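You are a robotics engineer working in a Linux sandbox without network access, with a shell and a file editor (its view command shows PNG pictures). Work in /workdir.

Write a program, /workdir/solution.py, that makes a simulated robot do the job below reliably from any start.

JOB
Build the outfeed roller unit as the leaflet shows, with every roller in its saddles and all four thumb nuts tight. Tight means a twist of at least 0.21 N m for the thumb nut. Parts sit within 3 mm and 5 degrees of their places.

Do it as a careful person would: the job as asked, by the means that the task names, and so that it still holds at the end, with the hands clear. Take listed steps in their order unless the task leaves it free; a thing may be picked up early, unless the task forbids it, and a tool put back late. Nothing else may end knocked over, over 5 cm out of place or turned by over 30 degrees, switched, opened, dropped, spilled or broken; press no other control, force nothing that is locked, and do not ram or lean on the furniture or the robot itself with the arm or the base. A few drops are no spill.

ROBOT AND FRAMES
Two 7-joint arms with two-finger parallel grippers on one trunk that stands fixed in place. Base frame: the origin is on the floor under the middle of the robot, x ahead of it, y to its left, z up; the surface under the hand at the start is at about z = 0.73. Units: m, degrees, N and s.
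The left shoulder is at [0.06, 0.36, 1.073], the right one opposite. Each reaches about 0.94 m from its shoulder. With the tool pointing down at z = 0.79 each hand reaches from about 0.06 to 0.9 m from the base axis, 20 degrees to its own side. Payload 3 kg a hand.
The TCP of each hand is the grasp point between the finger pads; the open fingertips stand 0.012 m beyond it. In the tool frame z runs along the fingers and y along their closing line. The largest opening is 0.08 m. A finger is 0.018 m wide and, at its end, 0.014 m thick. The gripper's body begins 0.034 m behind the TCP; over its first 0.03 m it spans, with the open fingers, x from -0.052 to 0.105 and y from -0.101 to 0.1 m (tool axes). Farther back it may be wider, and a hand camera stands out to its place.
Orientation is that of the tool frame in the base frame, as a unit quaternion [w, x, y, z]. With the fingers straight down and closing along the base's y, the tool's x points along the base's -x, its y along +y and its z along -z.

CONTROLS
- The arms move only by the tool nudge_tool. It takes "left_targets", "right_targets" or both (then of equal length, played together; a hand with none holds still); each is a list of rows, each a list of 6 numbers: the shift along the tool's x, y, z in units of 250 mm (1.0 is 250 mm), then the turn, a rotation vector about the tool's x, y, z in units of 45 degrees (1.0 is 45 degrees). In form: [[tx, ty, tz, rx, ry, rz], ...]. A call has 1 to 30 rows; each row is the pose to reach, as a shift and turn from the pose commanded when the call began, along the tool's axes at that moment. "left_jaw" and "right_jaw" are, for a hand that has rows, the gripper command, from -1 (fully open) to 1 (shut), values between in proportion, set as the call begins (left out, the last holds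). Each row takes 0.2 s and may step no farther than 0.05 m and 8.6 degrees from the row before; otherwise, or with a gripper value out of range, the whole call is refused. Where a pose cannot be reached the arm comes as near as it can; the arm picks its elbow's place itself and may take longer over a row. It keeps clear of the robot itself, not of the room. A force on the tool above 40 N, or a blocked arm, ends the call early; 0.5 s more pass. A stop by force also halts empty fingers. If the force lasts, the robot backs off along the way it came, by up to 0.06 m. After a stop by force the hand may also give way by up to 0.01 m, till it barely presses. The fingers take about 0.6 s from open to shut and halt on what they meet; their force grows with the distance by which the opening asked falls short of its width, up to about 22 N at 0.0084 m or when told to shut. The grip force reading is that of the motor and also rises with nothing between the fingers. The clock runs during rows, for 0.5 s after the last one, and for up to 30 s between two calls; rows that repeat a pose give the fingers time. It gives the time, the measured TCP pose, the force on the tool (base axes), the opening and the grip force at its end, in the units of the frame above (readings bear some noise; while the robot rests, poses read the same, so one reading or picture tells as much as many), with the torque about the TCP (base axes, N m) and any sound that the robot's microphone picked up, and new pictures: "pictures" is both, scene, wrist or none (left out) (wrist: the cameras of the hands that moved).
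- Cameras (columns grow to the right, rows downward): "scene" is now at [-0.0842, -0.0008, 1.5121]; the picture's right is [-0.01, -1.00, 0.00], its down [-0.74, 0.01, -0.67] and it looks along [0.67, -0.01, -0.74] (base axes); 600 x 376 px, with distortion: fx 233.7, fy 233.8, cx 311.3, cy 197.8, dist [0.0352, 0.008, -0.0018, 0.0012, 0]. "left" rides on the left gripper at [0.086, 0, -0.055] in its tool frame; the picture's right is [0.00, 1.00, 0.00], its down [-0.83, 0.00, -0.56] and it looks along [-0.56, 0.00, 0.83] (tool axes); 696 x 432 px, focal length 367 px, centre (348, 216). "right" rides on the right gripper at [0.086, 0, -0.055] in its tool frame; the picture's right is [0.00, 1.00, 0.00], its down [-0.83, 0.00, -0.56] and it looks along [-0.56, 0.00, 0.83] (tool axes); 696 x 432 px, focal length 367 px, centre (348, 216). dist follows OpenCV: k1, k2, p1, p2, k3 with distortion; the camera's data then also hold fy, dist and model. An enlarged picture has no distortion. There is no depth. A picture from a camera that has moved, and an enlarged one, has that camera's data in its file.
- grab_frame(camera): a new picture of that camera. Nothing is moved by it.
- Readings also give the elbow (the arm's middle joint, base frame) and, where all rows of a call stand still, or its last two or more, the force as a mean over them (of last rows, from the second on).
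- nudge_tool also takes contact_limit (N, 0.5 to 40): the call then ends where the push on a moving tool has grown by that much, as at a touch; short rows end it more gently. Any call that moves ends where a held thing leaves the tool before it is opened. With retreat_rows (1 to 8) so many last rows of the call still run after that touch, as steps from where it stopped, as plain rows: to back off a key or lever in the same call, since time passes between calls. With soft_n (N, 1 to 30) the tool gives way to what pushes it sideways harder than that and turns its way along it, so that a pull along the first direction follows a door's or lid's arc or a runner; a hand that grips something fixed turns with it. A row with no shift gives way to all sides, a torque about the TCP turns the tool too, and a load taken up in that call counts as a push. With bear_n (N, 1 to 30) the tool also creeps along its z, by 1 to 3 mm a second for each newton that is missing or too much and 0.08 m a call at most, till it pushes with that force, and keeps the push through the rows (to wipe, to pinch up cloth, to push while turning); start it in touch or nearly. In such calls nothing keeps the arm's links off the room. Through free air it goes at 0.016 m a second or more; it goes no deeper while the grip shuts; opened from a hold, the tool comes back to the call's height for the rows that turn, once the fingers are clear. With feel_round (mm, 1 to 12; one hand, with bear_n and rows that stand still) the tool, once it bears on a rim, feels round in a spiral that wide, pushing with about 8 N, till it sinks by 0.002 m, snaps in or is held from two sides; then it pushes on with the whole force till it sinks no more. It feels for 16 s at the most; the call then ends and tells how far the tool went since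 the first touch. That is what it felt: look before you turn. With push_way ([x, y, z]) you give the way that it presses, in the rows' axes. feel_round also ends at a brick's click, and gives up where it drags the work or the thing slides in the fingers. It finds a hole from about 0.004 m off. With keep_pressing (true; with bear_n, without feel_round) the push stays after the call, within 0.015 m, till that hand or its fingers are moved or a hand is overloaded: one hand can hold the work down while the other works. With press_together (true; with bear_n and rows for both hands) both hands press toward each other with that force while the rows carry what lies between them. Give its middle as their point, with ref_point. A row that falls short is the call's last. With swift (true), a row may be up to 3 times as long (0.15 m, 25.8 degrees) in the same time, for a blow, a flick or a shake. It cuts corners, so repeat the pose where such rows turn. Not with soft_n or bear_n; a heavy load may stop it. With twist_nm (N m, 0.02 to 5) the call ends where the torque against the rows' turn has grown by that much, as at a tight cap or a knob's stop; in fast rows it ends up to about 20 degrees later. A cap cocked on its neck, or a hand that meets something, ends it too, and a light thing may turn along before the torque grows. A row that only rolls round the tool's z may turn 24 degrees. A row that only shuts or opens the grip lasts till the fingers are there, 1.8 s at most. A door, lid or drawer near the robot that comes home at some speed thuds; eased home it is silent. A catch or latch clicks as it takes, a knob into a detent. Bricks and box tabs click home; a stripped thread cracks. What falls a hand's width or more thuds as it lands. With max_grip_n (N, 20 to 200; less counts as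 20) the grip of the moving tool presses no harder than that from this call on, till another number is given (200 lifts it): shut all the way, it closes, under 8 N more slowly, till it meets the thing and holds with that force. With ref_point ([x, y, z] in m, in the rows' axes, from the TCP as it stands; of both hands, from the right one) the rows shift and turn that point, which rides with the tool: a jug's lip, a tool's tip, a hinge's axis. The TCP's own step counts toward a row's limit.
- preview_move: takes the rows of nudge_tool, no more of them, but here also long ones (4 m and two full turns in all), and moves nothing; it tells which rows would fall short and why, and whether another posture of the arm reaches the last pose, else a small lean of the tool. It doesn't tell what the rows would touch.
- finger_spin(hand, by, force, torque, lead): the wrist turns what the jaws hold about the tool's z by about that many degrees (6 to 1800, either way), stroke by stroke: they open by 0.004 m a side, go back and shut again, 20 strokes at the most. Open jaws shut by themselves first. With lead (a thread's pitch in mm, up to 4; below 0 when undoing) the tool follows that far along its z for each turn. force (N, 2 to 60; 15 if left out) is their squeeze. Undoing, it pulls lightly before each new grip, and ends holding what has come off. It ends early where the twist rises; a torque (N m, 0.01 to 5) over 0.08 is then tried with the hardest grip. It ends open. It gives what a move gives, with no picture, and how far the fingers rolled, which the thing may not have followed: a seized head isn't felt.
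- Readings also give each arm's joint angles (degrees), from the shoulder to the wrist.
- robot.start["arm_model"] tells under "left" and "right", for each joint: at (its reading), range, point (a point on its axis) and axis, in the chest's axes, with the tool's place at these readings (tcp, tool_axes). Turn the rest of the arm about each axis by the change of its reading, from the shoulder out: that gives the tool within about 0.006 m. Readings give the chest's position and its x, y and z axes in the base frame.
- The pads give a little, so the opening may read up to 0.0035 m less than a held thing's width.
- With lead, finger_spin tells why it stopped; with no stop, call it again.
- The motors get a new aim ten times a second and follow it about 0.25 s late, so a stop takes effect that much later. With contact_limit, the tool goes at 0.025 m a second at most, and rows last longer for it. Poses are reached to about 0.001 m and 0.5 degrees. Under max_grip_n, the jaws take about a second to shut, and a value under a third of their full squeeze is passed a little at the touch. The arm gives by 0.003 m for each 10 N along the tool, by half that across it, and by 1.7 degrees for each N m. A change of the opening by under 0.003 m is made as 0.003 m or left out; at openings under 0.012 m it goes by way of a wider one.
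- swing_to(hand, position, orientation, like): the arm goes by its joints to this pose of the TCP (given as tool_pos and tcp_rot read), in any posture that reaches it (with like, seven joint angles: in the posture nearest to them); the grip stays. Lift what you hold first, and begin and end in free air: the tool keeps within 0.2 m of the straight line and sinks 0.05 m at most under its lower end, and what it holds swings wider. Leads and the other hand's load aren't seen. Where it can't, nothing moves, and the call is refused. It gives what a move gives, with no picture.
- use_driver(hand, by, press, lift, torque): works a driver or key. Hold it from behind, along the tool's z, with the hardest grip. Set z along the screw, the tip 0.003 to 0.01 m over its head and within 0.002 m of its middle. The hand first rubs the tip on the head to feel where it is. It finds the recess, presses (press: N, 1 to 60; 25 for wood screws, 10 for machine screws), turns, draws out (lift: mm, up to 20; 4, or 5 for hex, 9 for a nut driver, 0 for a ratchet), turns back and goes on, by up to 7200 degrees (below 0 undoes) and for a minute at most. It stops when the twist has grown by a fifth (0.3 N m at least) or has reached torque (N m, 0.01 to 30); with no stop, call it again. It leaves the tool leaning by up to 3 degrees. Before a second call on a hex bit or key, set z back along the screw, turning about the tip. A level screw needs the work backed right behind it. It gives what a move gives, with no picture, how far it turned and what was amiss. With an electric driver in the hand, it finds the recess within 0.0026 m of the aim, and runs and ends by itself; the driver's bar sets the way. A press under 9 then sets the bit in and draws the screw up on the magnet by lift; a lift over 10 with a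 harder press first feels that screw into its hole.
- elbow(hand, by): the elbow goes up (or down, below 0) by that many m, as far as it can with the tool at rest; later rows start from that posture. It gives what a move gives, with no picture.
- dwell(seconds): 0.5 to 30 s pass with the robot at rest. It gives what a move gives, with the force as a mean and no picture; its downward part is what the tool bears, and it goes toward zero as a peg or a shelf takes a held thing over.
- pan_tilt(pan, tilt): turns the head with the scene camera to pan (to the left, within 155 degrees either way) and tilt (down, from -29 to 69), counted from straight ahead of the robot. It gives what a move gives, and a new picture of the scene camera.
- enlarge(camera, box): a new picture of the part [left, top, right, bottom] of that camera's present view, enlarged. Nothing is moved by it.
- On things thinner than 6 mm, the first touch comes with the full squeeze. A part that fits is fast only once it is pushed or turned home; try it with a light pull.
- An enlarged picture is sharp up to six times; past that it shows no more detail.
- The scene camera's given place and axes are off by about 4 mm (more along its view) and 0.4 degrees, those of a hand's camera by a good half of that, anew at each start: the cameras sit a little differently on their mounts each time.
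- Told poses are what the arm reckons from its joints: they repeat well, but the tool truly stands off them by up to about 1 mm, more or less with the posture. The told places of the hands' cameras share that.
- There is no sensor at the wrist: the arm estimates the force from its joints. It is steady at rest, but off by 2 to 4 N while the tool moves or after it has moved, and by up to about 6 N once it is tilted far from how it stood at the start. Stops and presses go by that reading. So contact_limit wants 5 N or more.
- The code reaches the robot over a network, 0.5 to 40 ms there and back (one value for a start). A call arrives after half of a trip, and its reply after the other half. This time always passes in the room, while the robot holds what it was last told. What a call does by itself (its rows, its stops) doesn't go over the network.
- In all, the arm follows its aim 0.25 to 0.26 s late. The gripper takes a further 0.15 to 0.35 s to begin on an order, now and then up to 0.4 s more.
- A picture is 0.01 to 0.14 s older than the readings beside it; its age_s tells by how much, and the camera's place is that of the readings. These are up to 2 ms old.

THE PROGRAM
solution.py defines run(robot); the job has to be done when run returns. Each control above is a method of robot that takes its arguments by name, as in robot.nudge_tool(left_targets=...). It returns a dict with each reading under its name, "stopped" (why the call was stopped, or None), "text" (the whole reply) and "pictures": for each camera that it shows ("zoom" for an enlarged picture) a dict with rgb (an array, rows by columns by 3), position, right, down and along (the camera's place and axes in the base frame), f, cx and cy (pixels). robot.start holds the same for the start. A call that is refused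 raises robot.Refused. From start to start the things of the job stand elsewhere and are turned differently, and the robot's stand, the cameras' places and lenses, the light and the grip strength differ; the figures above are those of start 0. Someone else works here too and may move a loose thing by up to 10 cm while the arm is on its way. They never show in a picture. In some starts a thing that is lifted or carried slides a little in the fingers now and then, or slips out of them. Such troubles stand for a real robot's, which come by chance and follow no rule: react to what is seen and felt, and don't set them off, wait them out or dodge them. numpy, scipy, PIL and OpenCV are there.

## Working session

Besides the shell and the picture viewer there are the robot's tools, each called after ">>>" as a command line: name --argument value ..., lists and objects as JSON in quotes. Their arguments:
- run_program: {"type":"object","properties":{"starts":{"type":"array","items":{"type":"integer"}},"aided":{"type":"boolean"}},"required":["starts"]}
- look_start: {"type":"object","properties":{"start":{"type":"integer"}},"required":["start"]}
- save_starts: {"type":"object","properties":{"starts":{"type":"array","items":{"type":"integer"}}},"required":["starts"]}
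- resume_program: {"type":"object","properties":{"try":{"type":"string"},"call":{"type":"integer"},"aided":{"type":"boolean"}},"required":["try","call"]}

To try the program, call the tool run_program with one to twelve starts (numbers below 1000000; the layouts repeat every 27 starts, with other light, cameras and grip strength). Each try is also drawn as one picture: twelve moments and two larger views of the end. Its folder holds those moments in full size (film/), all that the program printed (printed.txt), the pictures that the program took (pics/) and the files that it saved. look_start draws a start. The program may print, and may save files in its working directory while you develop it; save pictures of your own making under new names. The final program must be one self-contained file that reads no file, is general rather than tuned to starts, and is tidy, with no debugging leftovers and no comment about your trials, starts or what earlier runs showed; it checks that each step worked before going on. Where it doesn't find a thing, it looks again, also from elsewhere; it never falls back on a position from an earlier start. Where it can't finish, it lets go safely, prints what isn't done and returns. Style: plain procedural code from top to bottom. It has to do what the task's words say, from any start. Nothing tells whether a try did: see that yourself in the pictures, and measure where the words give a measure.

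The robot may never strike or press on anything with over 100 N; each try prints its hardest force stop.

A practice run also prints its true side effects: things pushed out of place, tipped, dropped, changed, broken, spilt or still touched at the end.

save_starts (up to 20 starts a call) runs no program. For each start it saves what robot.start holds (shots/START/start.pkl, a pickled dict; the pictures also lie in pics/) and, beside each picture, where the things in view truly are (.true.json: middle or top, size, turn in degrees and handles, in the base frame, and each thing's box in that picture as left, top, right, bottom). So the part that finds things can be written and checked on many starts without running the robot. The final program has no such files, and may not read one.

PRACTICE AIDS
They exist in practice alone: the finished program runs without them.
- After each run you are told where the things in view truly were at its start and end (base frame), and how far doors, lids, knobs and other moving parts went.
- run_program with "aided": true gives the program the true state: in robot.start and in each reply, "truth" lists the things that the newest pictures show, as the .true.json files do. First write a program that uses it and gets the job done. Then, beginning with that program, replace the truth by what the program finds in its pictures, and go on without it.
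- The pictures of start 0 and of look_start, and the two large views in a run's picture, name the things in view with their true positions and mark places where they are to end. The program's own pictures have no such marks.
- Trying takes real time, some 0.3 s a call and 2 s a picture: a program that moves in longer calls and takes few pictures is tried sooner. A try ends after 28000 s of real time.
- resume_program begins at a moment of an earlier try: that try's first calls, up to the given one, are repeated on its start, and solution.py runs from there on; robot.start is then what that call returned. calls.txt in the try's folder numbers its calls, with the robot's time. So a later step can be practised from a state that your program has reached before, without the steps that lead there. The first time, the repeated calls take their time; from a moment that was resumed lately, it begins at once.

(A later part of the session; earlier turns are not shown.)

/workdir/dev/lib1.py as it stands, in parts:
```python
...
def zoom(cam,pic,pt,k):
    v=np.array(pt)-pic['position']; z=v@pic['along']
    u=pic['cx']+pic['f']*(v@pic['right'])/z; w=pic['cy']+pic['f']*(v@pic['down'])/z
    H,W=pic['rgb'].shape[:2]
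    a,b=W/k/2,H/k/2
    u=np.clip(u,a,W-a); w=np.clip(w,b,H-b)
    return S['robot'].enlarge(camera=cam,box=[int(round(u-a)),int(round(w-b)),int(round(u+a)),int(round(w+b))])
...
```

```bash
cd /workdir; mkdir -p src; cat > src/a_geometry.py <<'E'
import itertools
from types import SimpleNamespace as Record

import cv2
import numpy as np
from numpy.lib.stride_tricks import sliding_window_view
from scipy.spatial.transform import Rotation

MM = 0.001
X, Y, Z = np.eye(3)


# ---------------------------------------------------------------- poses (4 x 4 matrices)

def turn(axis, degrees):
    return Rotation.from_rotvec(np.multiply.outer(np.radians(degrees), axis)).as_matrix()


def angle_of(rotation):
    return np.degrees(np.arccos(np.clip((np.trace(rotation, axis1=-2, axis2=-1) - 1) / 2, -1, 1)))


def unit(vector):
    return vector / np.maximum(np.linalg.norm(vector, axis=-1, keepdims=True), 1e-12)


def frame(place=(0, 0, 0), rotation=np.eye(3)):
    place, rotation = np.asarray(place, float), np.asarray(rotation)
    pose = np.zeros(np.broadcast_shapes(place.shape[:-1], rotation.shape[:-2]) + (4, 4))
    pose[..., :3, :3], pose[..., :3, 3], pose[..., 3, 3] = rotation, place, 1
    return pose


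def inverse(pose):
    back = np.swapaxes(pose[..., :3, :3], -1, -2)
    return frame(-(back @ pose[..., :3, 3:])[..., 0], back)


def apply(pose, points):
    return points @ np.swapaxes(pose[..., :3, :3], -1, -2) + pose[..., None, :3, 3]


def shifted(pose, shift):
    return frame(shift) @ pose


def distance(first, second):
    return np.linalg.norm(first[..., :3, 3] - second[..., :3, 3], axis=-1)


def grid(*axes):
    return np.array(list(itertools.product(*axes)), float)
E
cat > src/b_shapes.py <<'E'


# ---------------------------------------------------------------- shapes (given in mm)

def block(xs, ys, zs):
    """A convex solid: its corners, and its faces as normals and offsets."""
    low, high = np.sort([xs, ys, zs]).T * MM
    return Record(corners=grid(xs, ys, zs) * MM, normals=np.r_[np.eye(3), -np.eye(3)], offsets=np.r_[high, -low],
                  radius=None)


def spokes(axis, count):
    return turn(axis, np.arange(count) * 360 / count) @ np.roll(axis, 1)


def rod(start, end, diameter):
    """A cylinder along a coordinate axis, as a convex solid."""
    start, end, radius = np.multiply(start, MM), np.multiply(end, MM), diameter / 2 * MM
    axis = unit(end - start)
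    out = spokes(axis, 16)
    return Record(corners=np.r_[start + radius * out, end + radius * out], normals=np.r_[out, [axis, -axis]],
                  offsets=np.r_[out @ start + 0.98 * radius, axis @ end, -axis @ start],
                  radius=radius, start=start, end=end, axis=axis)


def loop(corners):
    return list(zip(corners, np.roll(corners, -1, axis=0)))


def ring(middle, axis, diameter, count=16):
    return loop(middle + spokes(axis, count) * diameter / 2 / np.cos(np.pi / count))


def rectangle(x, z, length, width):
    return loop(np.array([(-1, -1, 0), (1, -1, 0), (1, 1, 0), (-1, 1, 0)]) * (length / 2, width / 2, 0) + (x, 0, z))


def prism(half_profile, width):
    """The edges of a shape with a mirrored (x, z) profile, drawn out along y."""
    profile = half_profile + [(-x, z) for x, z in half_profile[::-1]]
    near, far = (np.array([(x, y, z) for x, z in profile]) for y in (-width / 2, width / 2))
    return loop(near) + loop(far) + list(zip(near, far))


def shape(name, solids, edges, spacing, **more):
    """Solids hide things and collide; the edges, as points with directions, are what pictures show."""
    points, tangents = [], []
    for start, end in np.array(edges, float):
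        count = max(1, round(np.linalg.norm(end - start) / spacing))
        points += [(start + (end - start) * (i + 0.5) / count) * MM for i in range(count)]
        tangents += [unit(end - start)] * count
    corners = np.concatenate([solid.corners for solid in solids])
    return Record(name=name, solids=solids, points=np.array(points), tangents=np.array(tangents), corners=corners,
                  spacing=spacing * MM, size=np.ptp(corners, axis=0), **more)
E
cat > src/d_edges.py <<'E'


# ---------------------------------------------------------------- fitting shapes to pictures

def make_view(picture, correction=np.eye(4), masks=()):
    """A picture with its camera's pose, and a pyramid of its logarithm, in which shadows keep their contrast."""
    pose = frame(picture["position"], np.array([picture["right"], picture["down"], picture["along"]]).T)
    pose[:3, :3] = Rotation.from_matrix(pose[:3, :3]).as_matrix()
    levels = [np.log(picture["rgb"].astype(np.float32) + 15)]
    for _ in range(4):
        levels.append(cv2.pyrDown(levels[-1]))
    view = Record(rgb=picture["rgb"], levels=levels, pose=pose @ correction, focal=picture["f"],
                  centre=np.array([picture["cx"], picture["cy"]]) - 0.5)
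    view.eye = view.pose[:3, 3]
    view.open = np.ones(view.rgb.shape[:2], np.uint8)
    for points in masks:
        cv2.fillConvexPoly(view.open, cv2.convexHull(project(view, points)[0].astype(np.int32)), 0)
    return view


def project(view, points):
    """Pixels and depths of points."""
    local = (points - view.eye) @ view.pose[:3, :3]
    depth = np.maximum(local[..., 2], 0.005)
    return local[..., :2] / depth[..., None] * view.focal + view.centre, depth


def in_sight(view, pixels):
    height, width = view.open.shape
    inside = np.all((pixels > 3) & (pixels < (width - 4, height - 4)), axis=-1)
    columns, rows = np.where(inside[..., None], pixels, 0).astype(int).T
    return inside & (view.open[rows, columns].T > 0)


def hidden(solids, points, eye):
    """Tells which points lie behind the solids, seen from the eye."""
    behind = np.zeros(np.broadcast_shapes(points.shape, eye.shape)[:-1], bool)
    for solid in solids:
        normals = solid.normals.astype(np.float32)
        room = (solid.offsets - 0.4 * MM).astype(np.float32)[:, None] - normals @ np.swapaxes(points, -1, -2).astype(np.float32)
        rate = normals @ np.swapaxes(eye - points, -1, -2).astype(np.float32) + 1e-12
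        meet = room / rate
        behind |= np.where(rate < 0, meet, 0).max(-2).clip(0) < np.where(rate > 0, meet, 1).min(-2)
    return behind


def visible_edges(model, poses, eye):
    """Edge points and directions of a shape at several poses, and which of them face the eye."""
    local_eye = apply(inverse(poses), eye[None])
    points = [np.broadcast_to(model.points, (len(poses),) + model.points.shape)]
    tangents = [model.tangents]
    for solid in (solid for solid in model.solids if solid.radius):
        away = local_eye - solid.start
        away = away - (away @ solid.axis)[..., None] * solid.axis
        ratio = np.minimum(solid.radius / np.linalg.norm(away, axis=-1, keepdims=True), 1)
        count = max(2, round(np.linalg.norm(solid.end - solid.start) / model.spacing))
        spine = solid.start + np.outer((np.arange(count) + 0.5) / count, solid.end - solid.start)
        for side in (-1, 1):
            out = unit(away) * ratio + side * np.cross(solid.axis, unit(away)) * np.sqrt(1 - ratio ** 2)
            points.append(spine + solid.radius * out)
            tangents.append(np.tile(solid.axis, (count, 1)))
    points, tangents = np.concatenate(points, axis=1), np.concatenate(tangents)
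    world, along = apply(poses, points), tangents @ np.swapaxes(poses[:, :3, :3], 1, 2)
    across_view = np.linalg.norm(np.cross(along, unit(world - eye)), axis=-1) > 0.25
    return world, along, across_view & ~hidden(model.solids, points, local_eye)


def match_edges(view, model, pose, reach, screens=()):
    """Looks to both sides of each edge point for the picture's edge. Gives the points, the normals of the
    planes in which they are seen, how far they lie off these planes, and the edges' strengths (0 to 1)."""
    points, tangents, seen = (a[0] for a in visible_edges(model, pose[None], view.eye))
    seen &= in_sight(view, project(view, points)[0])
    for other in screens:
        back = inverse(other.pose)
        seen &= ~hidden(other.model.solids, apply(back, points), apply(back, view.eye[None]))
    points, tangents = points[seen], tangents[seen]
    if not len(points):
        return points, points, np.zeros(0), np.zeros(0)
    pixels, depth = project(view, points)
    ahead = project(view, points + tangents * MM)[0] - pixels
    along = unit(ahead)
    across = along[:, ::-1] * (-1, 1)
    step = np.maximum(reach * view.focal / depth / 7, 0.7)
    stride = np.maximum(np.linalg.norm(ahead, axis=1) * min(model.spacing / MM, 3) / 6, 0.7)
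    level = int(np.clip(np.log2(np.median(step) * 1.2), 0, 4))
    offsets = np.arange(-9, 10)
    spots = (pixels[:, None, None] + (across * step[:, None])[:, None, None] * offsets[:, None, None]
             + (along * stride[:, None])[:, None, None] * np.arange(-2, 3)[:, None]) / 2 ** level
    strips = cv2.remap(view.levels[level], spots.reshape(len(points), -1, 2).astype(np.float32), None,
                       cv2.INTER_LINEAR, borderMode=cv2.BORDER_REPLICATE).reshape(len(points), 19, 5, 3)
    slopes = strips[:, 2:] - strips[:, :-2]
    contrast = np.linalg.norm(slopes.mean(2), axis=-1)
    clean = np.maximum(contrast - 0.7 * np.linalg.norm(slopes.std(2), axis=-1), 0)
    before, middle, after = contrast[:, :-2], contrast[:, 1:-1], contrast[:, 2:]
    peaks = (middle >= before) & (middle > after)
    strength = peaks * clean[:, 1:-1] / (clean[:, 1:-1] + 0.08)
    where = offsets[2:-2] + np.clip((after - before) / (2 * (2 * middle - before - after) + 1e-9), -0.5, 0.5)
    misses = where * (step * depth / view.focal)[:, None]
    wide = np.maximum(reach, 2 * depth / view.focal)[:, None]
    best = np.arange(len(points)), np.argmax(strength * clean[:, 1:-1] ** 0.25 * np.exp(-(misses / wide) ** 2), axis=1)
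    found = pixels + across * (where[best] * step)[:, None]
    rays = np.c_[(found - view.centre) / view.focal, np.ones(len(found))] @ view.pose[:3, :3].T
    normals = unit(np.cross(rays, tangents))
    return points, normals, np.sum(normals * (points - view.eye), axis=1), strength[best]


def gather_edges(views, model, pose, reach, screens=()):
    return [np.concatenate(a) for a in zip(*(match_edges(view, model, pose, reach, screens) for view in views))]


def fit(views, model, pose, reaches=(3, 2, 1.2, 0.8), trust=(20, 20, 20, 30, 30, 30), prior=None, screens=()):
    """Moves a shape till its edges lie on those of the pictures. Reaches are in mm; trust is how far (mm, then
    degrees, in the base's axes) the pose is expected to be from the prior."""
    prior = pose if prior is None else prior
    stiffness = 1 / np.r_[np.multiply(trust[:3], MM), np.radians(trust[3:])] ** 2
    for reach in np.multiply(reaches, MM):
        points, normals, misses, strength = gather_edges(views, model, pose, reach, screens)
        slopes = np.c_[normals, np.cross(points - pose[:3, 3], normals)]
        drift = np.r_[pose[:3, 3] - prior[:3, 3], Rotation.from_matrix(pose[:3, :3] @ prior[:3, :3].T).as_rotvec()]
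        change = np.zeros(6)
        for tolerance in np.array([1, 0.6, 0.4, 0.35]) * reach:
            weights = strength ** 2 / (1 + ((misses + slopes @ change) / tolerance) ** 2) ** 2 / (0.6 * reach) ** 2
            change = -np.linalg.solve(slopes.T * weights @ slopes + np.diag(stiffness),
                                      slopes.T @ (weights * misses) + stiffness * drift)
        pose = frame(pose[:3, 3] + change[:3], Rotation.from_rotvec(change[3:]).as_matrix() @ pose[:3, :3])
    return pose


def support(views, model, pose, screens=(), tolerance=0.6 * MM):
    """How well the pictures bear out a shape's edges at a pose, from 0 to 1."""
    _, _, misses, strength = gather_edges(views, model, pose, 1.5 * tolerance, screens)
    return np.sum(strength * np.exp(-0.5 * (misses / tolerance) ** 2)) / max(len(misses), 15)
E
cat > dev/vis.py <<'E'
import pickle,json,glob,sys,time
def load(*parts):
    g={}
    for p in parts: exec(compile(open('/workdir/src/'+p+'.py').read(),p,'exec'),g)
    return g
def loadpic(path):
    import cv2
    d=json.load(open(path+'.json')); d['rgb']=cv2.imread(path+'.png')[:,:,::-1].copy(); return d
def draw(g,view,things,im=None,scale=1,col=(255,0,0)):
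    import cv2,numpy as np
    if im is None: im=cv2.resize(view.rgb,None,fx=scale,fy=scale,interpolation=cv2.INTER_CUBIC)
    for m,pose in things:
        P,T,v=(a[0] for a in g['visible_edges'](m,pose[None],view.eye))
        h=min(m.spacing*.2,.0006)
        a=g['project'](view,P[v]-T[v]*h)[0]; b=g['project'](view,P[v]+T[v]*h)[0]
        for p,q in zip(a,b):
            if np.abs(p).max()>5000: continue
            cv2.line(im,tuple((((p+.5)*scale-.5)*16).astype(int)),tuple((((q+.5)*scale-.5)*16).astype(int)),col,1,cv2.LINE_AA,4)
    return im
def sheet(path,ims,nc):
    import cv2,numpy as np
    H=max(i.shape[0] for i in ims);W=max(i.shape[1] for i in ims)
    ims=[np.pad(i,((0,H-i.shape[0]),(0,W-i.shape[1]),(0,0))) for i in ims]
    while len(ims)%nc: ims.append(ims[0]*0)
    cv2.imwrite(path,np.vstack([np.hstack(ims[i:i+nc]) for i in range(0,len(ims),nc)])[:,:,::-1])
E
cat > dev/meas1.py <<'E'
import sys; sys.path.insert(0,'/workdir/dev')
from vis import *
g=load('a_geometry','b_shapes','d_edges'); globals().update(g)
def base(L=296,W=180,H=18,sx=128,sy=72,top=55,tip=6,d=8):
    e=prism([(L/2,-H),(L/2,0)],W); s=[block((-L/2,L/2),(-W/2,W/2),(-H,0))]
    for x in(-sx,sx):
        for y in(-sy,sy):
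            s.append(rod((x,y,0),(x,y,top-2),d)); e+=ring((x,y,top),Z,tip,10)
    return shape('base',s,e,8)
def rail(L=288,W=26,mid=22,end=110,pl=25,pw=17,p1=30,p2=90,hx=128,hd=10):
    e=prism([(L/2,-17),(L/2,17),(end,17),(end,mid-17)],W)
    for x in(-p2,-p1,p1,p2): e+=rectangle(x,mid-17,pl,pw)
    for x in(-hx,hx): e+=ring((x,0,17),Z,hd,10)+ring((x,0,-17),Z,hd,10)
    return shape('rail',[block((-L/2,L/2),(-W/2,W/2),(-17,mid-17)),block((end,L/2),(-W/2,W/2),(-17,17)),block((-end,-L/2),(-W/2,W/2),(-17,17))],e,6)
if __name__=='__main__':
    d=pickle.load(open('/workdir/runs/006_start0/data.pkl','rb')); xb,yb=d['xb'],d['yb']
    ims=[]
    for x in d['D']:
        if x['tag']=='cal' and x['hand']=='right':
            v=make_view(x['pic'])
            ims.append(draw(g,v,[(base(),frame((xb,yb,.757),turn(Z,90))),(rail(),frame((xb-.137,yb,.756),turn(Z,90))),(rail(),frame((xb+.137,yb,.756),turn(Z,90)))]))
    sheet('/workdir/v/a.png',ims,2)
E
python3 dev/meas1.py
```

```text
(no output)
```

View /workdir/v/a.png

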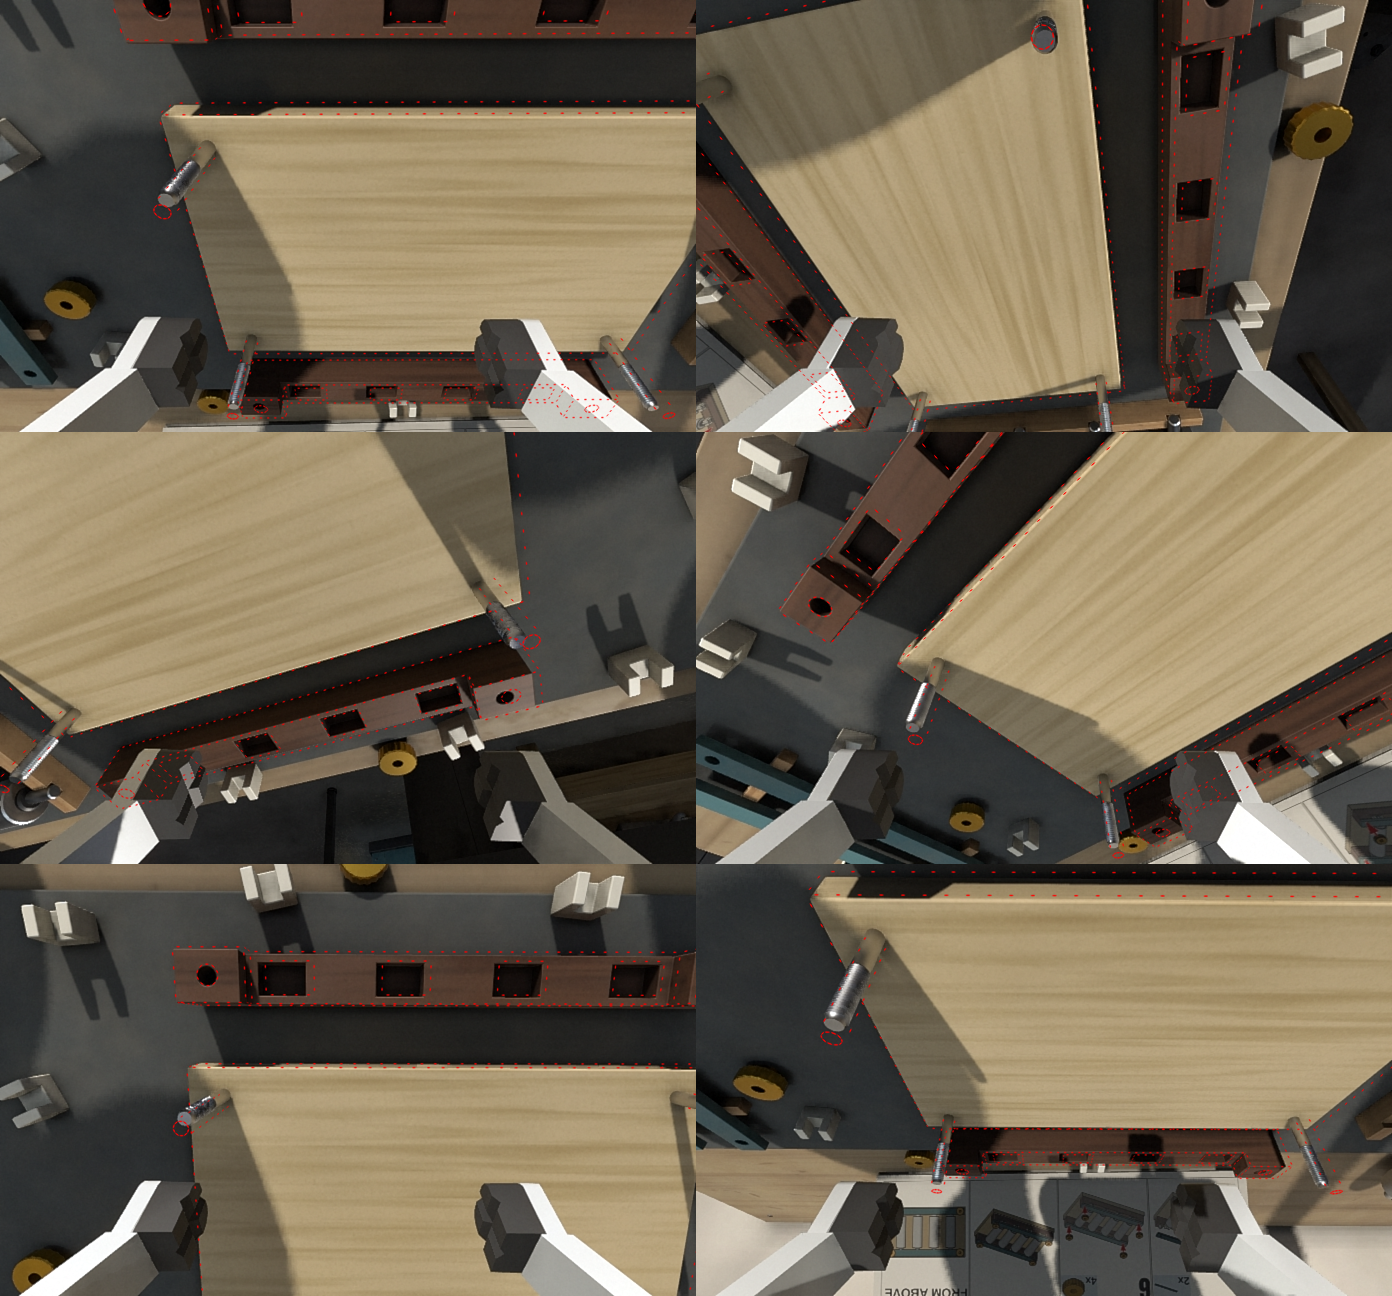

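```bash
cd /workdir; cat > dev/bundle.py <<'E'
import sys; sys.path.insert(0,'/workdir/dev')
from vis import *
g=load('a_geometry','b_shapes','d_edges'); globals().update(g)
from scipy.spatial import cKDTree
CAMPOSE=frame((.086,0,-.055),np.array([[0,1,0],[-.8272,0,-.5619],[-.5619,0,.8272]]).T)
def toolpose(x):
    q=x['rot']; return frame(x['pos'],Rotation.from_quat([q[1],q[2],q[3],q[0]]).as_matrix())
def fmasks(T,w):
    out=[]
    for s in(-1,1):
        a=grid((-12,12),s*(w*500+np.array([-3,17])),(-9,15))*MM
        b=np.r_[grid((-13,13),s*(w*500+np.array([4,18])),(-5,)),grid((-14,14),s*(w*500+np.array([12,30])),(-25,-40))]*MM
        out+=[apply(T,a),apply(T,b)]
    return out
def exp6(v): return frame(v[:3],Rotation.from_rotvec(v[3:]).as_matrix())
def bundle(builders,params,objs,obs,cams,reaches,fixed=(),camsig=(3e-3,.006),objsig={},verbose=True):
    # objs: {key:(builder name,pose)}; obs: [(x,camkey,[objkeys])]
    pn=[(b,k) for b in params for k in params[b] if (b,k) not in fixed]
    ok=list(objs); ck=list(cams); N=len(pn)+6*len(ok)+6*len(ck)
    start={k:objs[k][1].copy() for k in objs}
    for reach in reaches:
        reach*=MM
        M={b:builders[b](**params[b]) for b in params}
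        M2={(b,k):builders[b](**{**params[b],k:params[b][k]+1e-3}) for b,k in pn}
        Js=[];rs=[];ws=[]
        for x,c,keys in obs:
            v=make_view(x['pic'],exp6(cams[c]),fmasks(toolpose(x),x['w']) if x.get('mask',True) else ())
            for key in keys:
                b,pose=objs[key]
                if x.get('rel'): pose=x['rel'](key)@pose
                P,n,r,s=match_edges(v,M[b],pose,reach,[Record(model=M[objs[k][0]],pose=objs[k][1]) for k in keys if k!=key] if not x.get('rel') else ())
                if len(P)<3: continue
                allP=visible_edges(M[b],pose[None],v.eye)[0][0]; idx=cKDTree(allP).query(P)[1]
                J=np.zeros((len(P),N))
                for j,(bb,k) in enumerate(pn):
                    if bb==b:
                        Q=visible_edges(M2[bb,k],pose[None],v.eye)[0][0]
                        if len(Q)==len(allP): J[:,j]=np.sum(n*(Q[idx]-P),1)/1e-6
                o=len(pn)+6*ok.index(key); Rr=x['rel'](key)[:3,:3] if x.get('rel') else np.eye(3)
                J[:,o:o+6]=np.c_[n@Rr,np.cross(P-pose[:3,3],n)@Rr]
                o=len(pn)+6*len(ok)+6*ck.index(c); R=v.pose[:3,:3]
                J[:,o:o+6]=-np.c_[n@R,np.cross(P-v.eye,n)@R]
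                Js.append(J.astype(np.float32));rs.append(r);ws.append(s)
        J=np.concatenate(Js).astype(float);r=np.concatenate(rs);s=np.concatenate(ws)
        st=np.r_[np.full(len(pn),1/3e-3**2)]; dr=np.zeros(len(pn))
        for k in ok:
            st=np.r_[st,1/np.array(objsig.get(objs[k][0],[.01]*3+[.05]*3))**2]
            dr=np.r_[dr,objs[k][1][:3,3]-start[k][:3,3],Rotation.from_matrix(objs[k][1][:3,:3]@start[k][:3,:3].T).as_rotvec()]
        for c in ck: st=np.r_[st,[1/camsig[0]**2]*3,[1/camsig[1]**2]*3]; dr=np.r_[dr,cams[c]]
        d=np.zeros(N)
        for tol in np.array([1,.6,.4,.35])*reach:
            w=s**2/(1+((r+J@d)/tol)**2)**2/(1e-3)**2
            d=-np.linalg.solve(J.T*w@J+np.diag(st),J.T@(w*r)+st*dr)
        for j,(b,k) in enumerate(pn): params[b][k]+=d[j]*1e3
        for j,k in enumerate(ok):
            e=d[len(pn)+6*j:][:6]; b,p=objs[k]; objs[k]=(b,frame(p[:3,3]+e[:3],Rotation.from_rotvec(e[3:]).as_matrix()@p[:3,:3]))
        for j,c in enumerate(ck): cams[c]=cams[c]+d[len(pn)+6*len(ok)+6*j:][:6]
        if verbose: print('reach',reach,'n',len(r),'med',np.median(np.abs(r))*1e3)
    for b in params: print(b,{k:round(float(v),2) for k,v in params[b].items()})
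E
cat > dev/meas2.py <<'E'
import sys; sys.path.insert(0,'/workdir/dev')
from bundle import *
from meas1 import base,rail
params={'base':dict(L=296.1,W=176.1,H=16.1,sx=128,sy=72,top=53,tip=6,d=8),'rail':dict(L=288.1,W=26,mid=23,end=110,pl=25,pw=17,p1=30.5,p2=91,hx=128,hd=10)}
objs={};obs=[];cams={}
for s in (0,1,6,8,10,11):
    d=pickle.load(open(f'/workdir/runs/006_start{s}/data.pkl','rb')); xb,yb=d['xb'],d['yb']
    objs[s,'b']=('base',frame((xb,yb,.755),turn(Z,90))); objs[s,'n']=('rail',frame((xb-.137,yb,.756),turn(Z,90))); objs[s,'f']=('rail',frame((xb+.137,yb,.756),turn(Z,90)))
    for x in d['D']:
        if x['tag'] in('cal','survey'):
            cams[s,x['hand']]=np.zeros(6); obs.append((x,(s,x['hand']),[(s,'b'),(s,'n'),(s,'f')]))
    del d
o0={k:v[1].copy() for k,v in objs.items()}
bundle({'base':base,'rail':rail},params,objs,obs,cams,(4,3,2,1.5,1,1))
for k in objs: print(k,np.round((objs[k][1][:3,3]-o0[k][:3,3])*1e3,2),np.round(Rotation.from_matrix(objs[k][1][:3,:3]@o0[k][:3,:3].T).as_rotvec(degrees=True),2))
for c in cams: print(c,np.round(cams[c][:3]*1e3,2),np.round(np.degrees(cams[c][3:]),2))
pickle.dump(cams,open('/workdir/dev/cams.pkl','wb'))
ims=[]
for x,c,keys in obs[14:20]:
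    ims.append(draw(g,make_view(x['pic'],exp6(cams[c])),[({'base':base,'rail':rail}[objs[k][0]](**params[objs[k][0]]),objs[k][1]) for k in keys]))
sheet('/workdir/v/a.png',ims,2)
E
time python3 dev/meas2.py
```

```text
reach 0.004 n 39180 med 1.1208939570259633
reach 0.003 n 38958 med 0.30742896405383524
reach 0.002 n 38899 med 0.23496557636491083
reach 0.0015 n 38885 med 0.2167408344012356
reach 0.001 n 38894 med 0.20551154183559225
reach 0.001 n 38888 med 0.1962082715962002
base {'L': 295.98, 'W': 179.91, 'H': 16.31, 'sx': 128.05, 'sy': 73.97, 'top': 51.34, 'tip': 6.05, 'd': 7.48}
rail {'L': 287.47, 'W': 25.78, 'mid': 21.46, 'end': 112.29, 'pl': 25.04, 'pw': 16.98, 'p1': 31.05, 'p2': 93.16, 'hx': 128.08, 'hd': 8.81}
(0, 'b') [ 0.39 -0.56  1.53] [0.04 0.01 0.01]
(0, 'n') [ 0.34 -0.59  0.37] [-0.11 -0.38 -0.01]
(0, 'f') [ 0.51 -0.51  0.09] [ 0.05 -0.29  0.01]
(1, 'b') [-0.54  0.21  1.26] [-0.05 -0.08 -0.06]
(1, 'n') [-0.6  0.5 -0.1] [-0.14  0.08 -0.  ]
(1, 'f') [-0.13 -0.15 -0.57] [ 0.06 -0.58 -0.01]
(6, 'b') [0.02 0.11 1.19] [-0.   -0.15  0.07]
(6, 'n') [ 0.02  0.08 -0.13] [-0.   -0.23  0.09]
(6, 'f') [0.22 0.34 0.06] [-0.06 -1.    0.01]
(8, 'b') [-0.71  1.64  1.15] [0.18 0.01 0.09]
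(8, 'n') [-0.76  1.37  0.18] [ 0.24 -0.25  0.07]
(8, 'f') [-0.98  1.98 -0.26] [ 0.24 -0.23  0.06]
(10, 'b') [ 0.04 -0.02 -0.11] [-0.05 -0.06 -0.  ]
(10, 'n') [ 0.   -0.13 -1.2 ] [-0.07 -0.15  0.01]
(10, 'f') [ 0.16  0.06 -1.41] [ 0.07 -0.45  0.12]
(11, 'b') [-0.46  0.16  0.73] [0.06 0.03 0.01]
(11, 'n') [-0.49  0.06 -0.28] [-0.   -0.42  0.01]
(11, 'f') [-0.56  0.33 -0.57] [-0.01 -0.23 -0.03]
(0, 'left') [-0.99 -0.65 -2.13] [ 0.04 -0.17 -0.09]
(0, 'right') [ 1.11  0.65 -3.68] [ 0.05  0.02 -0.29]
(1, 'left') [-0.74  2.1   0.93] [ 0.11  0.02 -0.01]
(1, 'right') [ 0.08 -0.74 -2.91] [-0.11  0.02 -0.09]
(6, 'left') [ 0.61 -1.17  0.14] [0.04 0.25 0.14]
(6, 'right') [ 0.67 -0.43 -0.61] [ 0.05 -0.15  0.09]
(8, 'left') [-0.75 -0.57 -3.13] [-0.03 -0.27  0.21]
(8, 'right') [ 1.61  0.03 -0.29] [ 0.01  0.16 -0.1 ]
(10, 'left') [-0.4  -0.65 -2.08] [0.14 0.24 0.2 ]
(10, 'right') [ 0.01 -0.09  4.09] [-0.18  0.22  0.08]
(11, 'left') [ 1.02 -0.33  4.76] [-0.03 -0.09 -0.16]
(11, 'right') [-1.98 -2.23 -0.73] [-0.29  0.2   0.15]
real	0m15.405s
user	0m16.770s
sys	0m1.182s
```

```bash
cd /workdir; cat > dev/meas3.py <<'E'
import sys; sys.path.insert(0,'/workdir/dev')
from bundle import *
cams=pickle.load(open('/workdir/dev/cams.pkl','rb'))
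def finger(a=8.75,t=12,b=-6.4,th=9,th2=14.3,g0=0,c=3):
    e=[]
    for s in(-1,1):
        y0,y1,y2=s*(40+g0),s*(40+th),s*(40+th2)
        e+=[((a,y0,b),(a,y1,b)),((a,y1,b),(a,y1,t-c)),((a,y0,t-c),(a,y2,t-c)),((a,y0,b),(-a,y0,b)),((-a,y0,b),(-a,y1,b)),((a,y2,b),(a,y2,t-c)),((a,y0,b),(a,y0,t-c)),((a-c,y0,t),(a-c,y2,t))]
    return shape('f',[],e,1.5) if 0 else shape('f',[block((0,1),(0,1),(50,51))],e,1.5)
if __name__=='__main__':
  ims=[]
  for s in (0,10):
    d=pickle.load(open(f'/workdir/runs/006_start{s}/data.pkl','rb'))
    L=[x for x in d['D'] if x['tag']=='fingz' and x['hand']=='right']
    for x in L[:3]:
        v=make_view(x['pic'],exp6(cams[s,'right']))
        told=make_view(x['pic']).pose
        print(np.round(inverse(toolpose(x))@told,4)[:3].ravel(),x['w'])
        T=told@inverse(CAMPOSE)
        ims.append(draw(g,v,[(finger(g0=(x['w']-.08)*500,th=9+(x['w']-.08)*500,th2=14.3+(x['w']-.08)*500),T)]))
  sheet('/workdir/v/a.png',[ims[i] for i in (0,1,3,4,2,5)],2)
E
python3 dev/meas3.py
```

```text
[-6.000e-04 -8.272e-01 -5.620e-01  8.570e-02  1.000e+00 -1.000e-04
 -9.000e-04  1.000e-04  7.000e-04 -5.620e-01  8.272e-01 -5.450e-02] 0.08
[-6.000e-04 -8.271e-01 -5.620e-01  8.570e-02  1.000e+00 -1.000e-04
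 -9.000e-04  1.000e-04  7.000e-04 -5.620e-01  8.271e-01 -5.450e-02] 0.08
[ 1.300e-03 -8.271e-01 -5.621e-01  8.570e-02  1.000e+00  1.500e-03
  2.000e-04 -2.000e-04  7.000e-04 -5.621e-01  8.271e-01 -5.440e-02] 0.0242
[ 9.000e-04 -8.269e-01 -5.623e-01  8.560e-02  1.000e+00  7.000e-04
  6.000e-04 -1.000e-04 -1.000e-04 -5.623e-01  8.269e-01 -5.450e-02] 0.0799
[ 9.000e-04 -8.269e-01 -5.623e-01  8.560e-02  1.000e+00  7.000e-04
  6.000e-04 -1.000e-04 -1.000e-04 -5.623e-01  8.269e-01 -5.450e-02] 0.0799
[ 9.000e-04 -8.267e-01 -5.626e-01  8.580e-02  1.000e+00  6.000e-04
  8.000e-04  1.000e-04 -3.000e-04 -5.626e-01  8.267e-01 -5.470e-02] 0.0241
```

View /workdir/v/a.png

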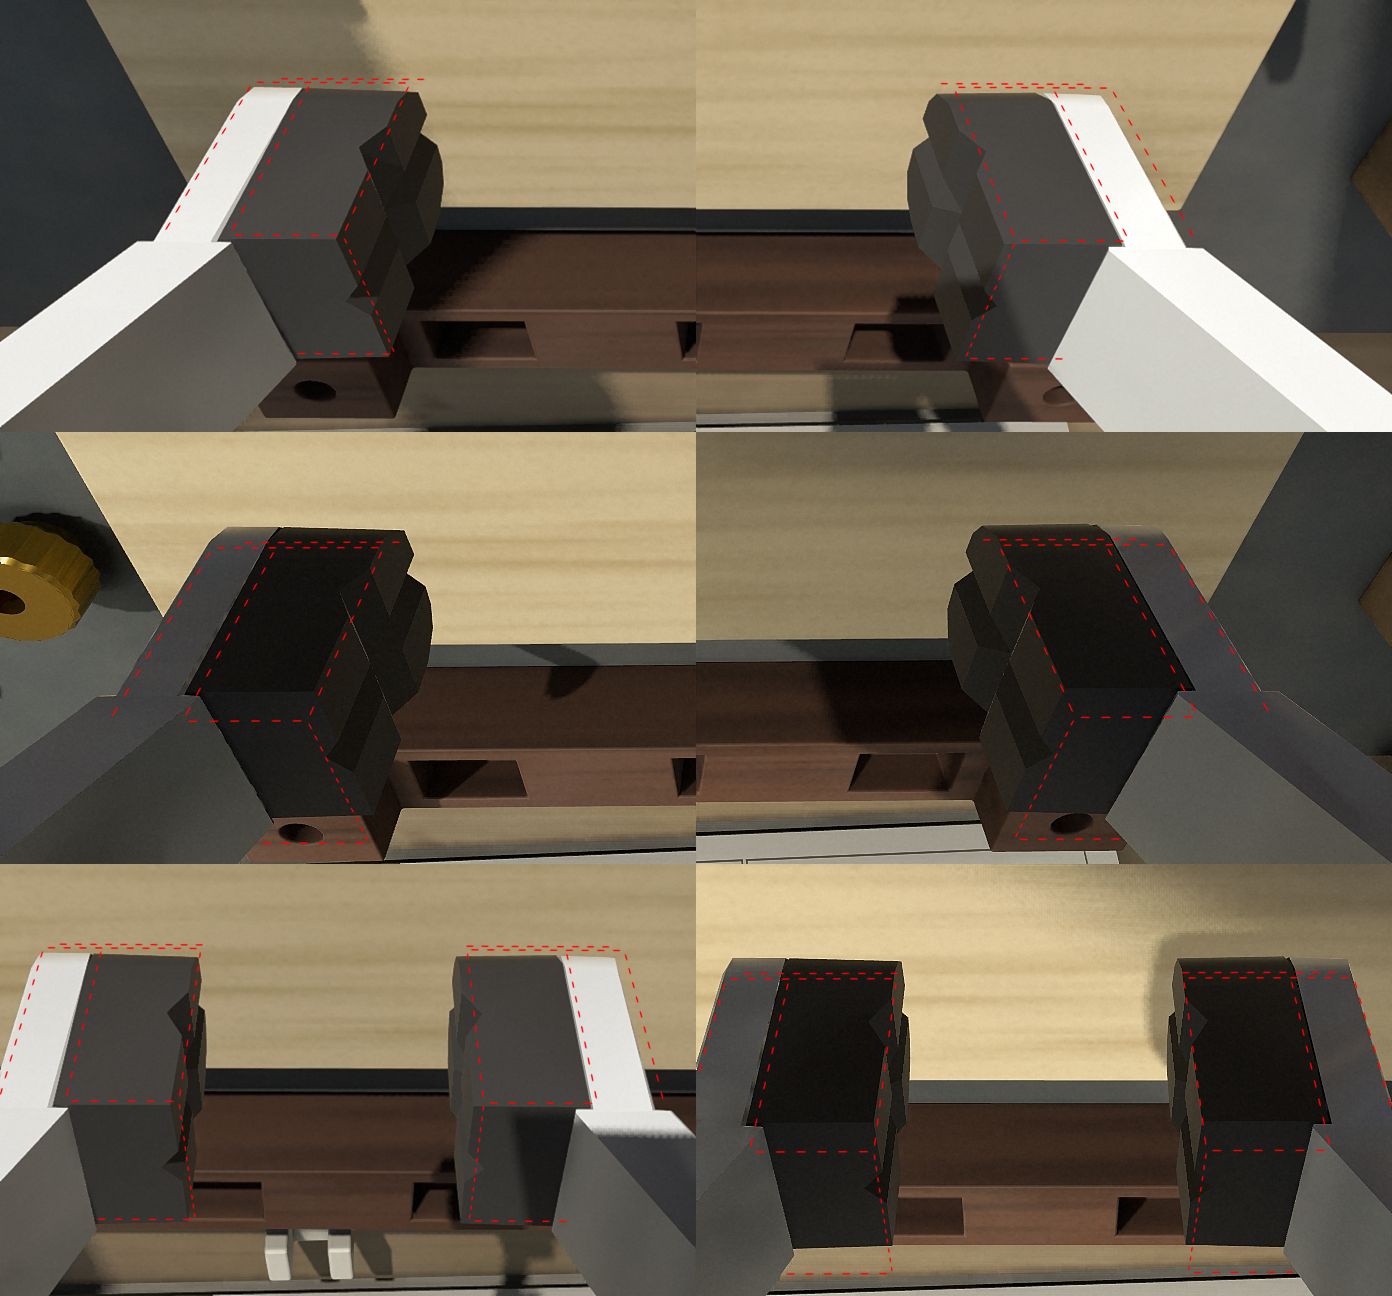

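```bash
cd /workdir; cat > dev/meas4.py <<'E'
import sys; sys.path.insert(0,'/workdir/dev')
from bundle import *
import bundle as B
from meas1 import base,rail
B.CAMPOSE[:]=frame((.0857,0,-.0545),Rotation.from_matrix(np.array([[0,1,0],[-.8271,0,-.5621],[-.5621,0,.8271]]).T).as_matrix())
def finger(side,tip=11.5,b=-6.4,a2=-8.75,y3=0,y4=0,y5=9,y6=8,a7=8.75,y8=0):
    s=side
    e=[((6.5,s*1,tip),(6.5,s*8,tip)),((a2,s*.5,b),(a2,s*7.5,b)),((-8.75,s*y3,-6),(-8.75,s*y3,0)),((-8.75,s*y3,5),(-8.75,s*y3,8)),
       ((5,s*y4,11.9),(2,s*y4,11.9)),((-2,s*y4,11.9),(-5,s*y4,11.9)),((8.75,s*y5,-5.5),(8.75,s*y5,7)),((7,s*y6,-6.4),(-7,s*y6,-6.4)),((a7,s*.5,b),(a7,s*7.5,b))]
    return shape('f',[block((0,1),(0,1),(50,51))],e,1.01)
builders={'base':base,'rail':rail,'fl':lambda **k:finger(-1,**k),'fr':lambda **k:finger(1,**k)}
fp=dict(tip=11.0,b=-6.4,a2=-8.75,y3=0,y4=0,y5=9,y6=8,a7=8.75)
params={'base':dict(L=296,W=179.9,H=16.3,sx=128,sy=74,top=51.3,tip=6,d=7.6),'rail':dict(L=287.5,W=25.8,mid=21.5,end=112.3,pl=25.04,pw=17,p1=31,p2=93.1,hx=128,hd=8.8),'fl':dict(fp),'fr':dict(fp)}
objs={'fl':('fl',np.eye(4)),'fr':('fr',np.eye(4))};obs=[];cams={};fobs=[]
for s in (0,1,2,5,6,8,10,11):
    d=pickle.load(open(f'/workdir/runs/006_start{s}/data.pkl','rb')); xb,yb=d['xb'],d['yb']
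    for h in('left','right'):
        objs[s,h,'b']=('base',frame((xb,yb,.756),turn(Z,90))); objs[s,h,'f']=('rail',frame((xb+.137,yb,.756),turn(Z,90)))
        if s!=5: objs[s,h,'n']=('rail',frame((xb-.137,yb,.756),turn(Z,90)))
    for x in d['D']:
        h=x['hand']
        if x['tag'] in('cal',):
            cams[s,h]=np.zeros(6); obs.append((x,(s,h),[k for k in objs if k[:2]==(s,h)]))
        if x['tag']=='fingz':
            T=make_view(x['pic']).pose@inverse(B.CAMPOSE); w=.08 if x['w']>.07 else x['w']
            x['rel']=lambda key,T=T,w=w: T@frame((0,w/2*(-1 if key=='fl' else 1),0)); x['mask']=False
            fobs.append((x,(s,h),['fl','fr']))
    del d
o0={k:v[1].copy() for k,v in objs.items()}
sig={'fl':[1e-6]*6,'fr':[1e-6]*6}
allp=[(b,k) for b in params for k in params[b]]
bundle(builders,params,objs,fobs,cams,(3,2,1.5,1,.6,.4),fixed=allp,objsig=sig,verbose=False)
bundle(builders,params,objs,fobs,cams,(.8,.6,.4,.3),fixed=[p for p in allp if p[0] in('base','rail') or p[1] in('b',) or p==('fl','a7')],objsig=sig)
bundle(builders,params,objs,obs,cams,(3,2,1.5),fixed=allp,objsig=sig,camsig=(1e-6,1e-6),verbose=False) if 0 else 0
for c in cams: print(c,np.round(cams[c][:3]*1e3,2),np.round(np.degrees(cams[c][3:]),2))
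print('mean',np.mean(list(cams.values()),0)*1e3)
c0={k:v.copy() for k,v in cams.items()}
bundle(builders,params,objs,obs+fobs*2,cams,(2,1.5,1,.7,.5,.5),objsig=sig)
for k in objs:
    if k[-1]=='b':print(k,np.round((objs[k][1][:3,3]-o0[k][:3,3])*1e3,2),np.round(Rotation.from_matrix(objs[k][1][:3,:3]@o0[k][:3,:3].T).as_rotvec(degrees=True),2))
for c in cams: print(c,np.round(cams[c][:3]*1e3,2),np.round(np.degrees(cams[c][3:]),2),'  diff',np.round((cams[c]-c0[c])[:3]*1e3,2),np.round(np.degrees((cams[c]-c0[c])[3:]),2))
print('mean',np.mean(list(cams.values()),0)*1e3)
pickle.dump(cams,open('/workdir/dev/cams.pkl','wb'))
ims=[]
for x,c,keys in [fobs[i] for i in(5,6,7,65,66,67)]:
    ims.append(draw(g,make_view(x['pic'],exp6(cams[c])),[(builders[k](**params[k]),x['rel'](k)) for k in keys]))
sheet('/workdir/v/a.png',ims,2)
E
time python3 dev/meas4.py
```

```text
base {'L': 296.0, 'W': 179.9, 'H': 16.3, 'sx': 128.0, 'sy': 74.0, 'top': 51.3, 'tip': 6.0, 'd': 7.6}
rail {'L': 287.5, 'W': 25.8, 'mid': 21.5, 'end': 112.3, 'pl': 25.04, 'pw': 17.0, 'p1': 31.0, 'p2': 93.1, 'hx': 128.0, 'hd': 8.8}
fl {'tip': 11.0, 'b': -6.4, 'a2': -8.75, 'y3': 0.0, 'y4': 0.0, 'y5': 9.0, 'y6': 8.0, 'a7': 8.75}
fr {'tip': 11.0, 'b': -6.4, 'a2': -8.75, 'y3': 0.0, 'y4': 0.0, 'y5': 9.0, 'y6': 8.0, 'a7': 8.75}
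reach 0.0008 n 5952 med 0.08597044777030119
reach 0.0006 n 5952 med 0.05222696676192661
reach 0.0004 n 5952 med 0.04887845893294593
reach 0.0003 n 5952 med 0.04706064137830271
base {'L': 296.0, 'W': 179.9, 'H': 16.3, 'sx': 128.0, 'sy': 74.0, 'top': 51.3, 'tip': 6.0, 'd': 7.6}
rail {'L': 287.5, 'W': 25.8, 'mid': 21.5, 'end': 112.3, 'pl': 25.04, 'pw': 17.0, 'p1': 31.0, 'p2': 93.1, 'hx': 128.0, 'hd': 8.8}
fl {'tip': 10.88, 'b': -6.4, 'a2': -8.21, 'y3': -0.41, 'y4': -0.1, 'y5': 9.04, 'y6': 7.71, 'a7': 8.75}
fr {'tip': 10.89, 'b': -6.4, 'a2': -8.13, 'y3': 0.24, 'y4': 0.51, 'y5': 9.66, 'y6': 8.34, 'a7': 9.37}
(0, 'left') [-0.54  0.05 -2.4 ] [-0.02 -0.13 -0.2 ]
(0, 'right') [0.02 1.25 0.52] [-0.02 -0.01 -0.05]
(1, 'left') [-0.79  2.74  0.03] [-0.05  0.05  0.11]
(1, 'right') [ 0.32 -0.   -2.99] [-0.03 -0.01 -0.01]
(2, 'left') [-1.   -1.36  1.55] [ 0.05 -0.05 -0.05]
(2, 'right') [1.34 1.09 3.1 ] [ 0.   -0.06 -0.17]
(5, 'left') [-0.88 -0.17 -2.35] [-0.01 -0.08 -0.06]
(5, 'right') [-2.09  1.9  -2.32] [-0.07 -0.04  0.06]
(6, 'left') [ 1.13 -0.82 -0.78] [0.02 0.06 0.06]
(6, 'right') [ 0.7   0.18 -0.71] [-0.01 -0.01  0.03]
(8, 'left') [-0.84 -0.23 -2.76] [-0.01 -0.08 -0.  ]
(8, 'right') [ 1.23  1.78 -1.04] [-0.05  0.04 -0.01]
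(10, 'left') [ 0.28  0.22 -2.67] [-0.01  0.11  0.17]
(10, 'right') [0.72 1.61 2.6 ] [-0.01  0.09  0.11]
(11, 'left') [1.36 0.72 3.92] [ 0.01 -0.02 -0.17]
(11, 'right') [-1.01 -0.87 -1.42] [-0.    0.03  0.1 ]
mean [-0.00432592  0.50610575 -0.48212811 -0.23135263 -0.12683858 -0.07958311]
reach 0.002 n 43853 med 0.3992792971439646
reach 0.0015 n 44081 med 0.12169651680055127
reach 0.001 n 44270 med 0.11050318539192021
reach 0.0007 n 44261 med 0.10113232461225058
reach 0.0005 n 44239 med 0.09258338217052811
reach 0.0005 n 44240 med 0.08711030151048807
base {'L': 296.64, 'W': 180.47, 'H': 16.35, 'sx': 128.29, 'sy': 74.17, 'top': 51.53, 'tip': 6.05, 'd': 7.65}
rail {'L': 288.21, 'W': 25.87, 'mid': 21.44, 'end': 112.51, 'pl': 25.05, 'pw': 16.99, 'p1': 31.14, 'p2': 93.35, 'hx': 128.41, 'hd': 8.99}
fl {'tip': 11.49, 'b': -5.66, 'a2': -8.64, 'y3': 0.12, 'y4': 0.1, 'y5': 9.64, 'y6': 7.88, 'a7': 8.99}
fr {'tip': 11.47, 'b': -5.46, 'a2': -9.06, 'y3': -0.04, 'y4': -0.03, 'y5': 9.47, 'y6': 7.76, 'a7': 8.66}
(0, 'left', 'b') [ 1.   -0.22  0.36] [-0.01  0.04  0.17]
(0, 'right', 'b') [-0.32  0.2  -0.07] [ 0.04  0.06 -0.06]
(1, 'left', 'b') [-0.15  0.26  0.97] [ 0.01 -0.08 -0.15]
(1, 'right', 'b') [-0.13 -0.49 -0.38] [ 0.11  0.16 -0.27]
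(2, 'left', 'b') [-1.35  0.76 -0.42] [0.13 0.08 0.09]
(2, 'right', 'b') [-0.85  0.3  -0.45] [-0.08  0.1   0.1 ]
(5, 'left', 'b') [-0.21 -0.21  0.56] [-0.09 -0.    0.03]
(5, 'right', 'b') [-0.13 -1.25 -0.71] [-0.2   0.29 -0.26]
(6, 'left', 'b') [ 0.03 -0.3   0.33] [-0.06 -0.17  0.14]
(6, 'right', 'b') [ 0.42  0.34 -0.08] [-0.01 -0.04  0.03]
(8, 'left', 'b') [-0.37  1.76 -0.89] [0.19 0.19 0.24]
(8, 'right', 'b') [0.77 0.14 0.91] [ 0.15 -0.12 -0.09]
(10, 'left', 'b') [ 0.5   0.06 -0.83] [ 0.04  0.11 -0.01]
(10, 'right', 'b') [ 0.31 -0.16 -0.39] [-0.02  0.07 -0.09]
(11, 'left', 'b') [-0.03  0.54  0.14] [-0.    0.05  0.05]
(11, 'right', 'b') [-0.23  0.06 -0.52] [0.04 0.12 0.01]
(0, 'left') [-0.97 -0.19 -2.55] [ 0.12 -0.12 -0.24]   diff [-0.43 -0.25 -0.14] [ 0.15  0.   -0.04]
(0, 'right') [ 1.87 -0.48 -4.09] [-0.   -0.01 -0.22]   diff [ 1.85 -1.73 -4.61] [ 0.02  0.   -0.17]
(1, 'left') [-1.47  2.45  0.03] [0.05 0.23 0.16]   diff [-0.68 -0.29  0.  ] [0.09 0.18 0.05]
(1, 'right') [ 0.06 -0.51 -3.01] [-0.03 -0.03  0.09]   diff [-0.26 -0.5  -0.03] [ 0.01 -0.03  0.1 ]
(2, 'left') [-1.43 -1.7   1.5 ] [ 0.14 -0.03 -0.03]   diff [-0.42 -0.34 -0.04] [0.09 0.03 0.02]
(2, 'right') [1.33 0.82 3.05] [ 0.11 -0.27 -0.2 ]   diff [-0.01 -0.28 -0.05] [ 0.1  -0.21 -0.03]
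(5, 'left') [-1.07 -0.64 -2.35] [-0.01 -0.16  0.01]   diff [-0.19 -0.47  0.01] [ 0.   -0.08  0.07]
(5, 'right') [-2.07  1.62 -2.45] [ 0.05 -0.21  0.16]   diff [ 0.02 -0.28 -0.13] [ 0.12 -0.17  0.1 ]
(6, 'left') [ 0.39 -1.25 -0.76] [0.04 0.24 0.07]   diff [-0.74 -0.43  0.01] [0.02 0.18 0.01]
(6, 'right') [ 0.65 -0.01 -0.81] [ 0.16 -0.15  0.1 ]   diff [-0.05 -0.19 -0.1 ] [ 0.17 -0.14  0.08]
(8, 'left') [-0.93 -0.62 -2.84] [ 0.05 -0.2   0.09]   diff [-0.09 -0.39 -0.08] [ 0.06 -0.12  0.09]
(8, 'right') [ 0.87  1.42 -1.03] [-0.    0.03  0.02]   diff [-0.36 -0.36  0.01] [ 0.05 -0.    0.03]
(10, 'left') [-0.34  0.28 -2.85] [0.29 0.27 0.24]   diff [-0.62  0.06 -0.18] [0.31 0.16 0.08]
(10, 'right') [0.18 1.14 2.65] [-0.01  0.17  0.13]   diff [-0.54 -0.46  0.04] [0.   0.08 0.02]
(11, 'left') [0.95 0.28 3.98] [ 0.02 -0.01 -0.19]   diff [-0.4  -0.44  0.05] [ 0.01  0.01 -0.02]
(11, 'right') [-1.47 -1.49 -1.34] [-0.09  0.08  0.16]   diff [-0.47 -0.63  0.08] [-0.09  0.05  0.06]
mean [-0.21623854  0.06991581 -0.80484971  0.97483881 -0.1934864   0.38850889]
real	0m24.172s
user	0m29.531s
sys	0m2.757s
```

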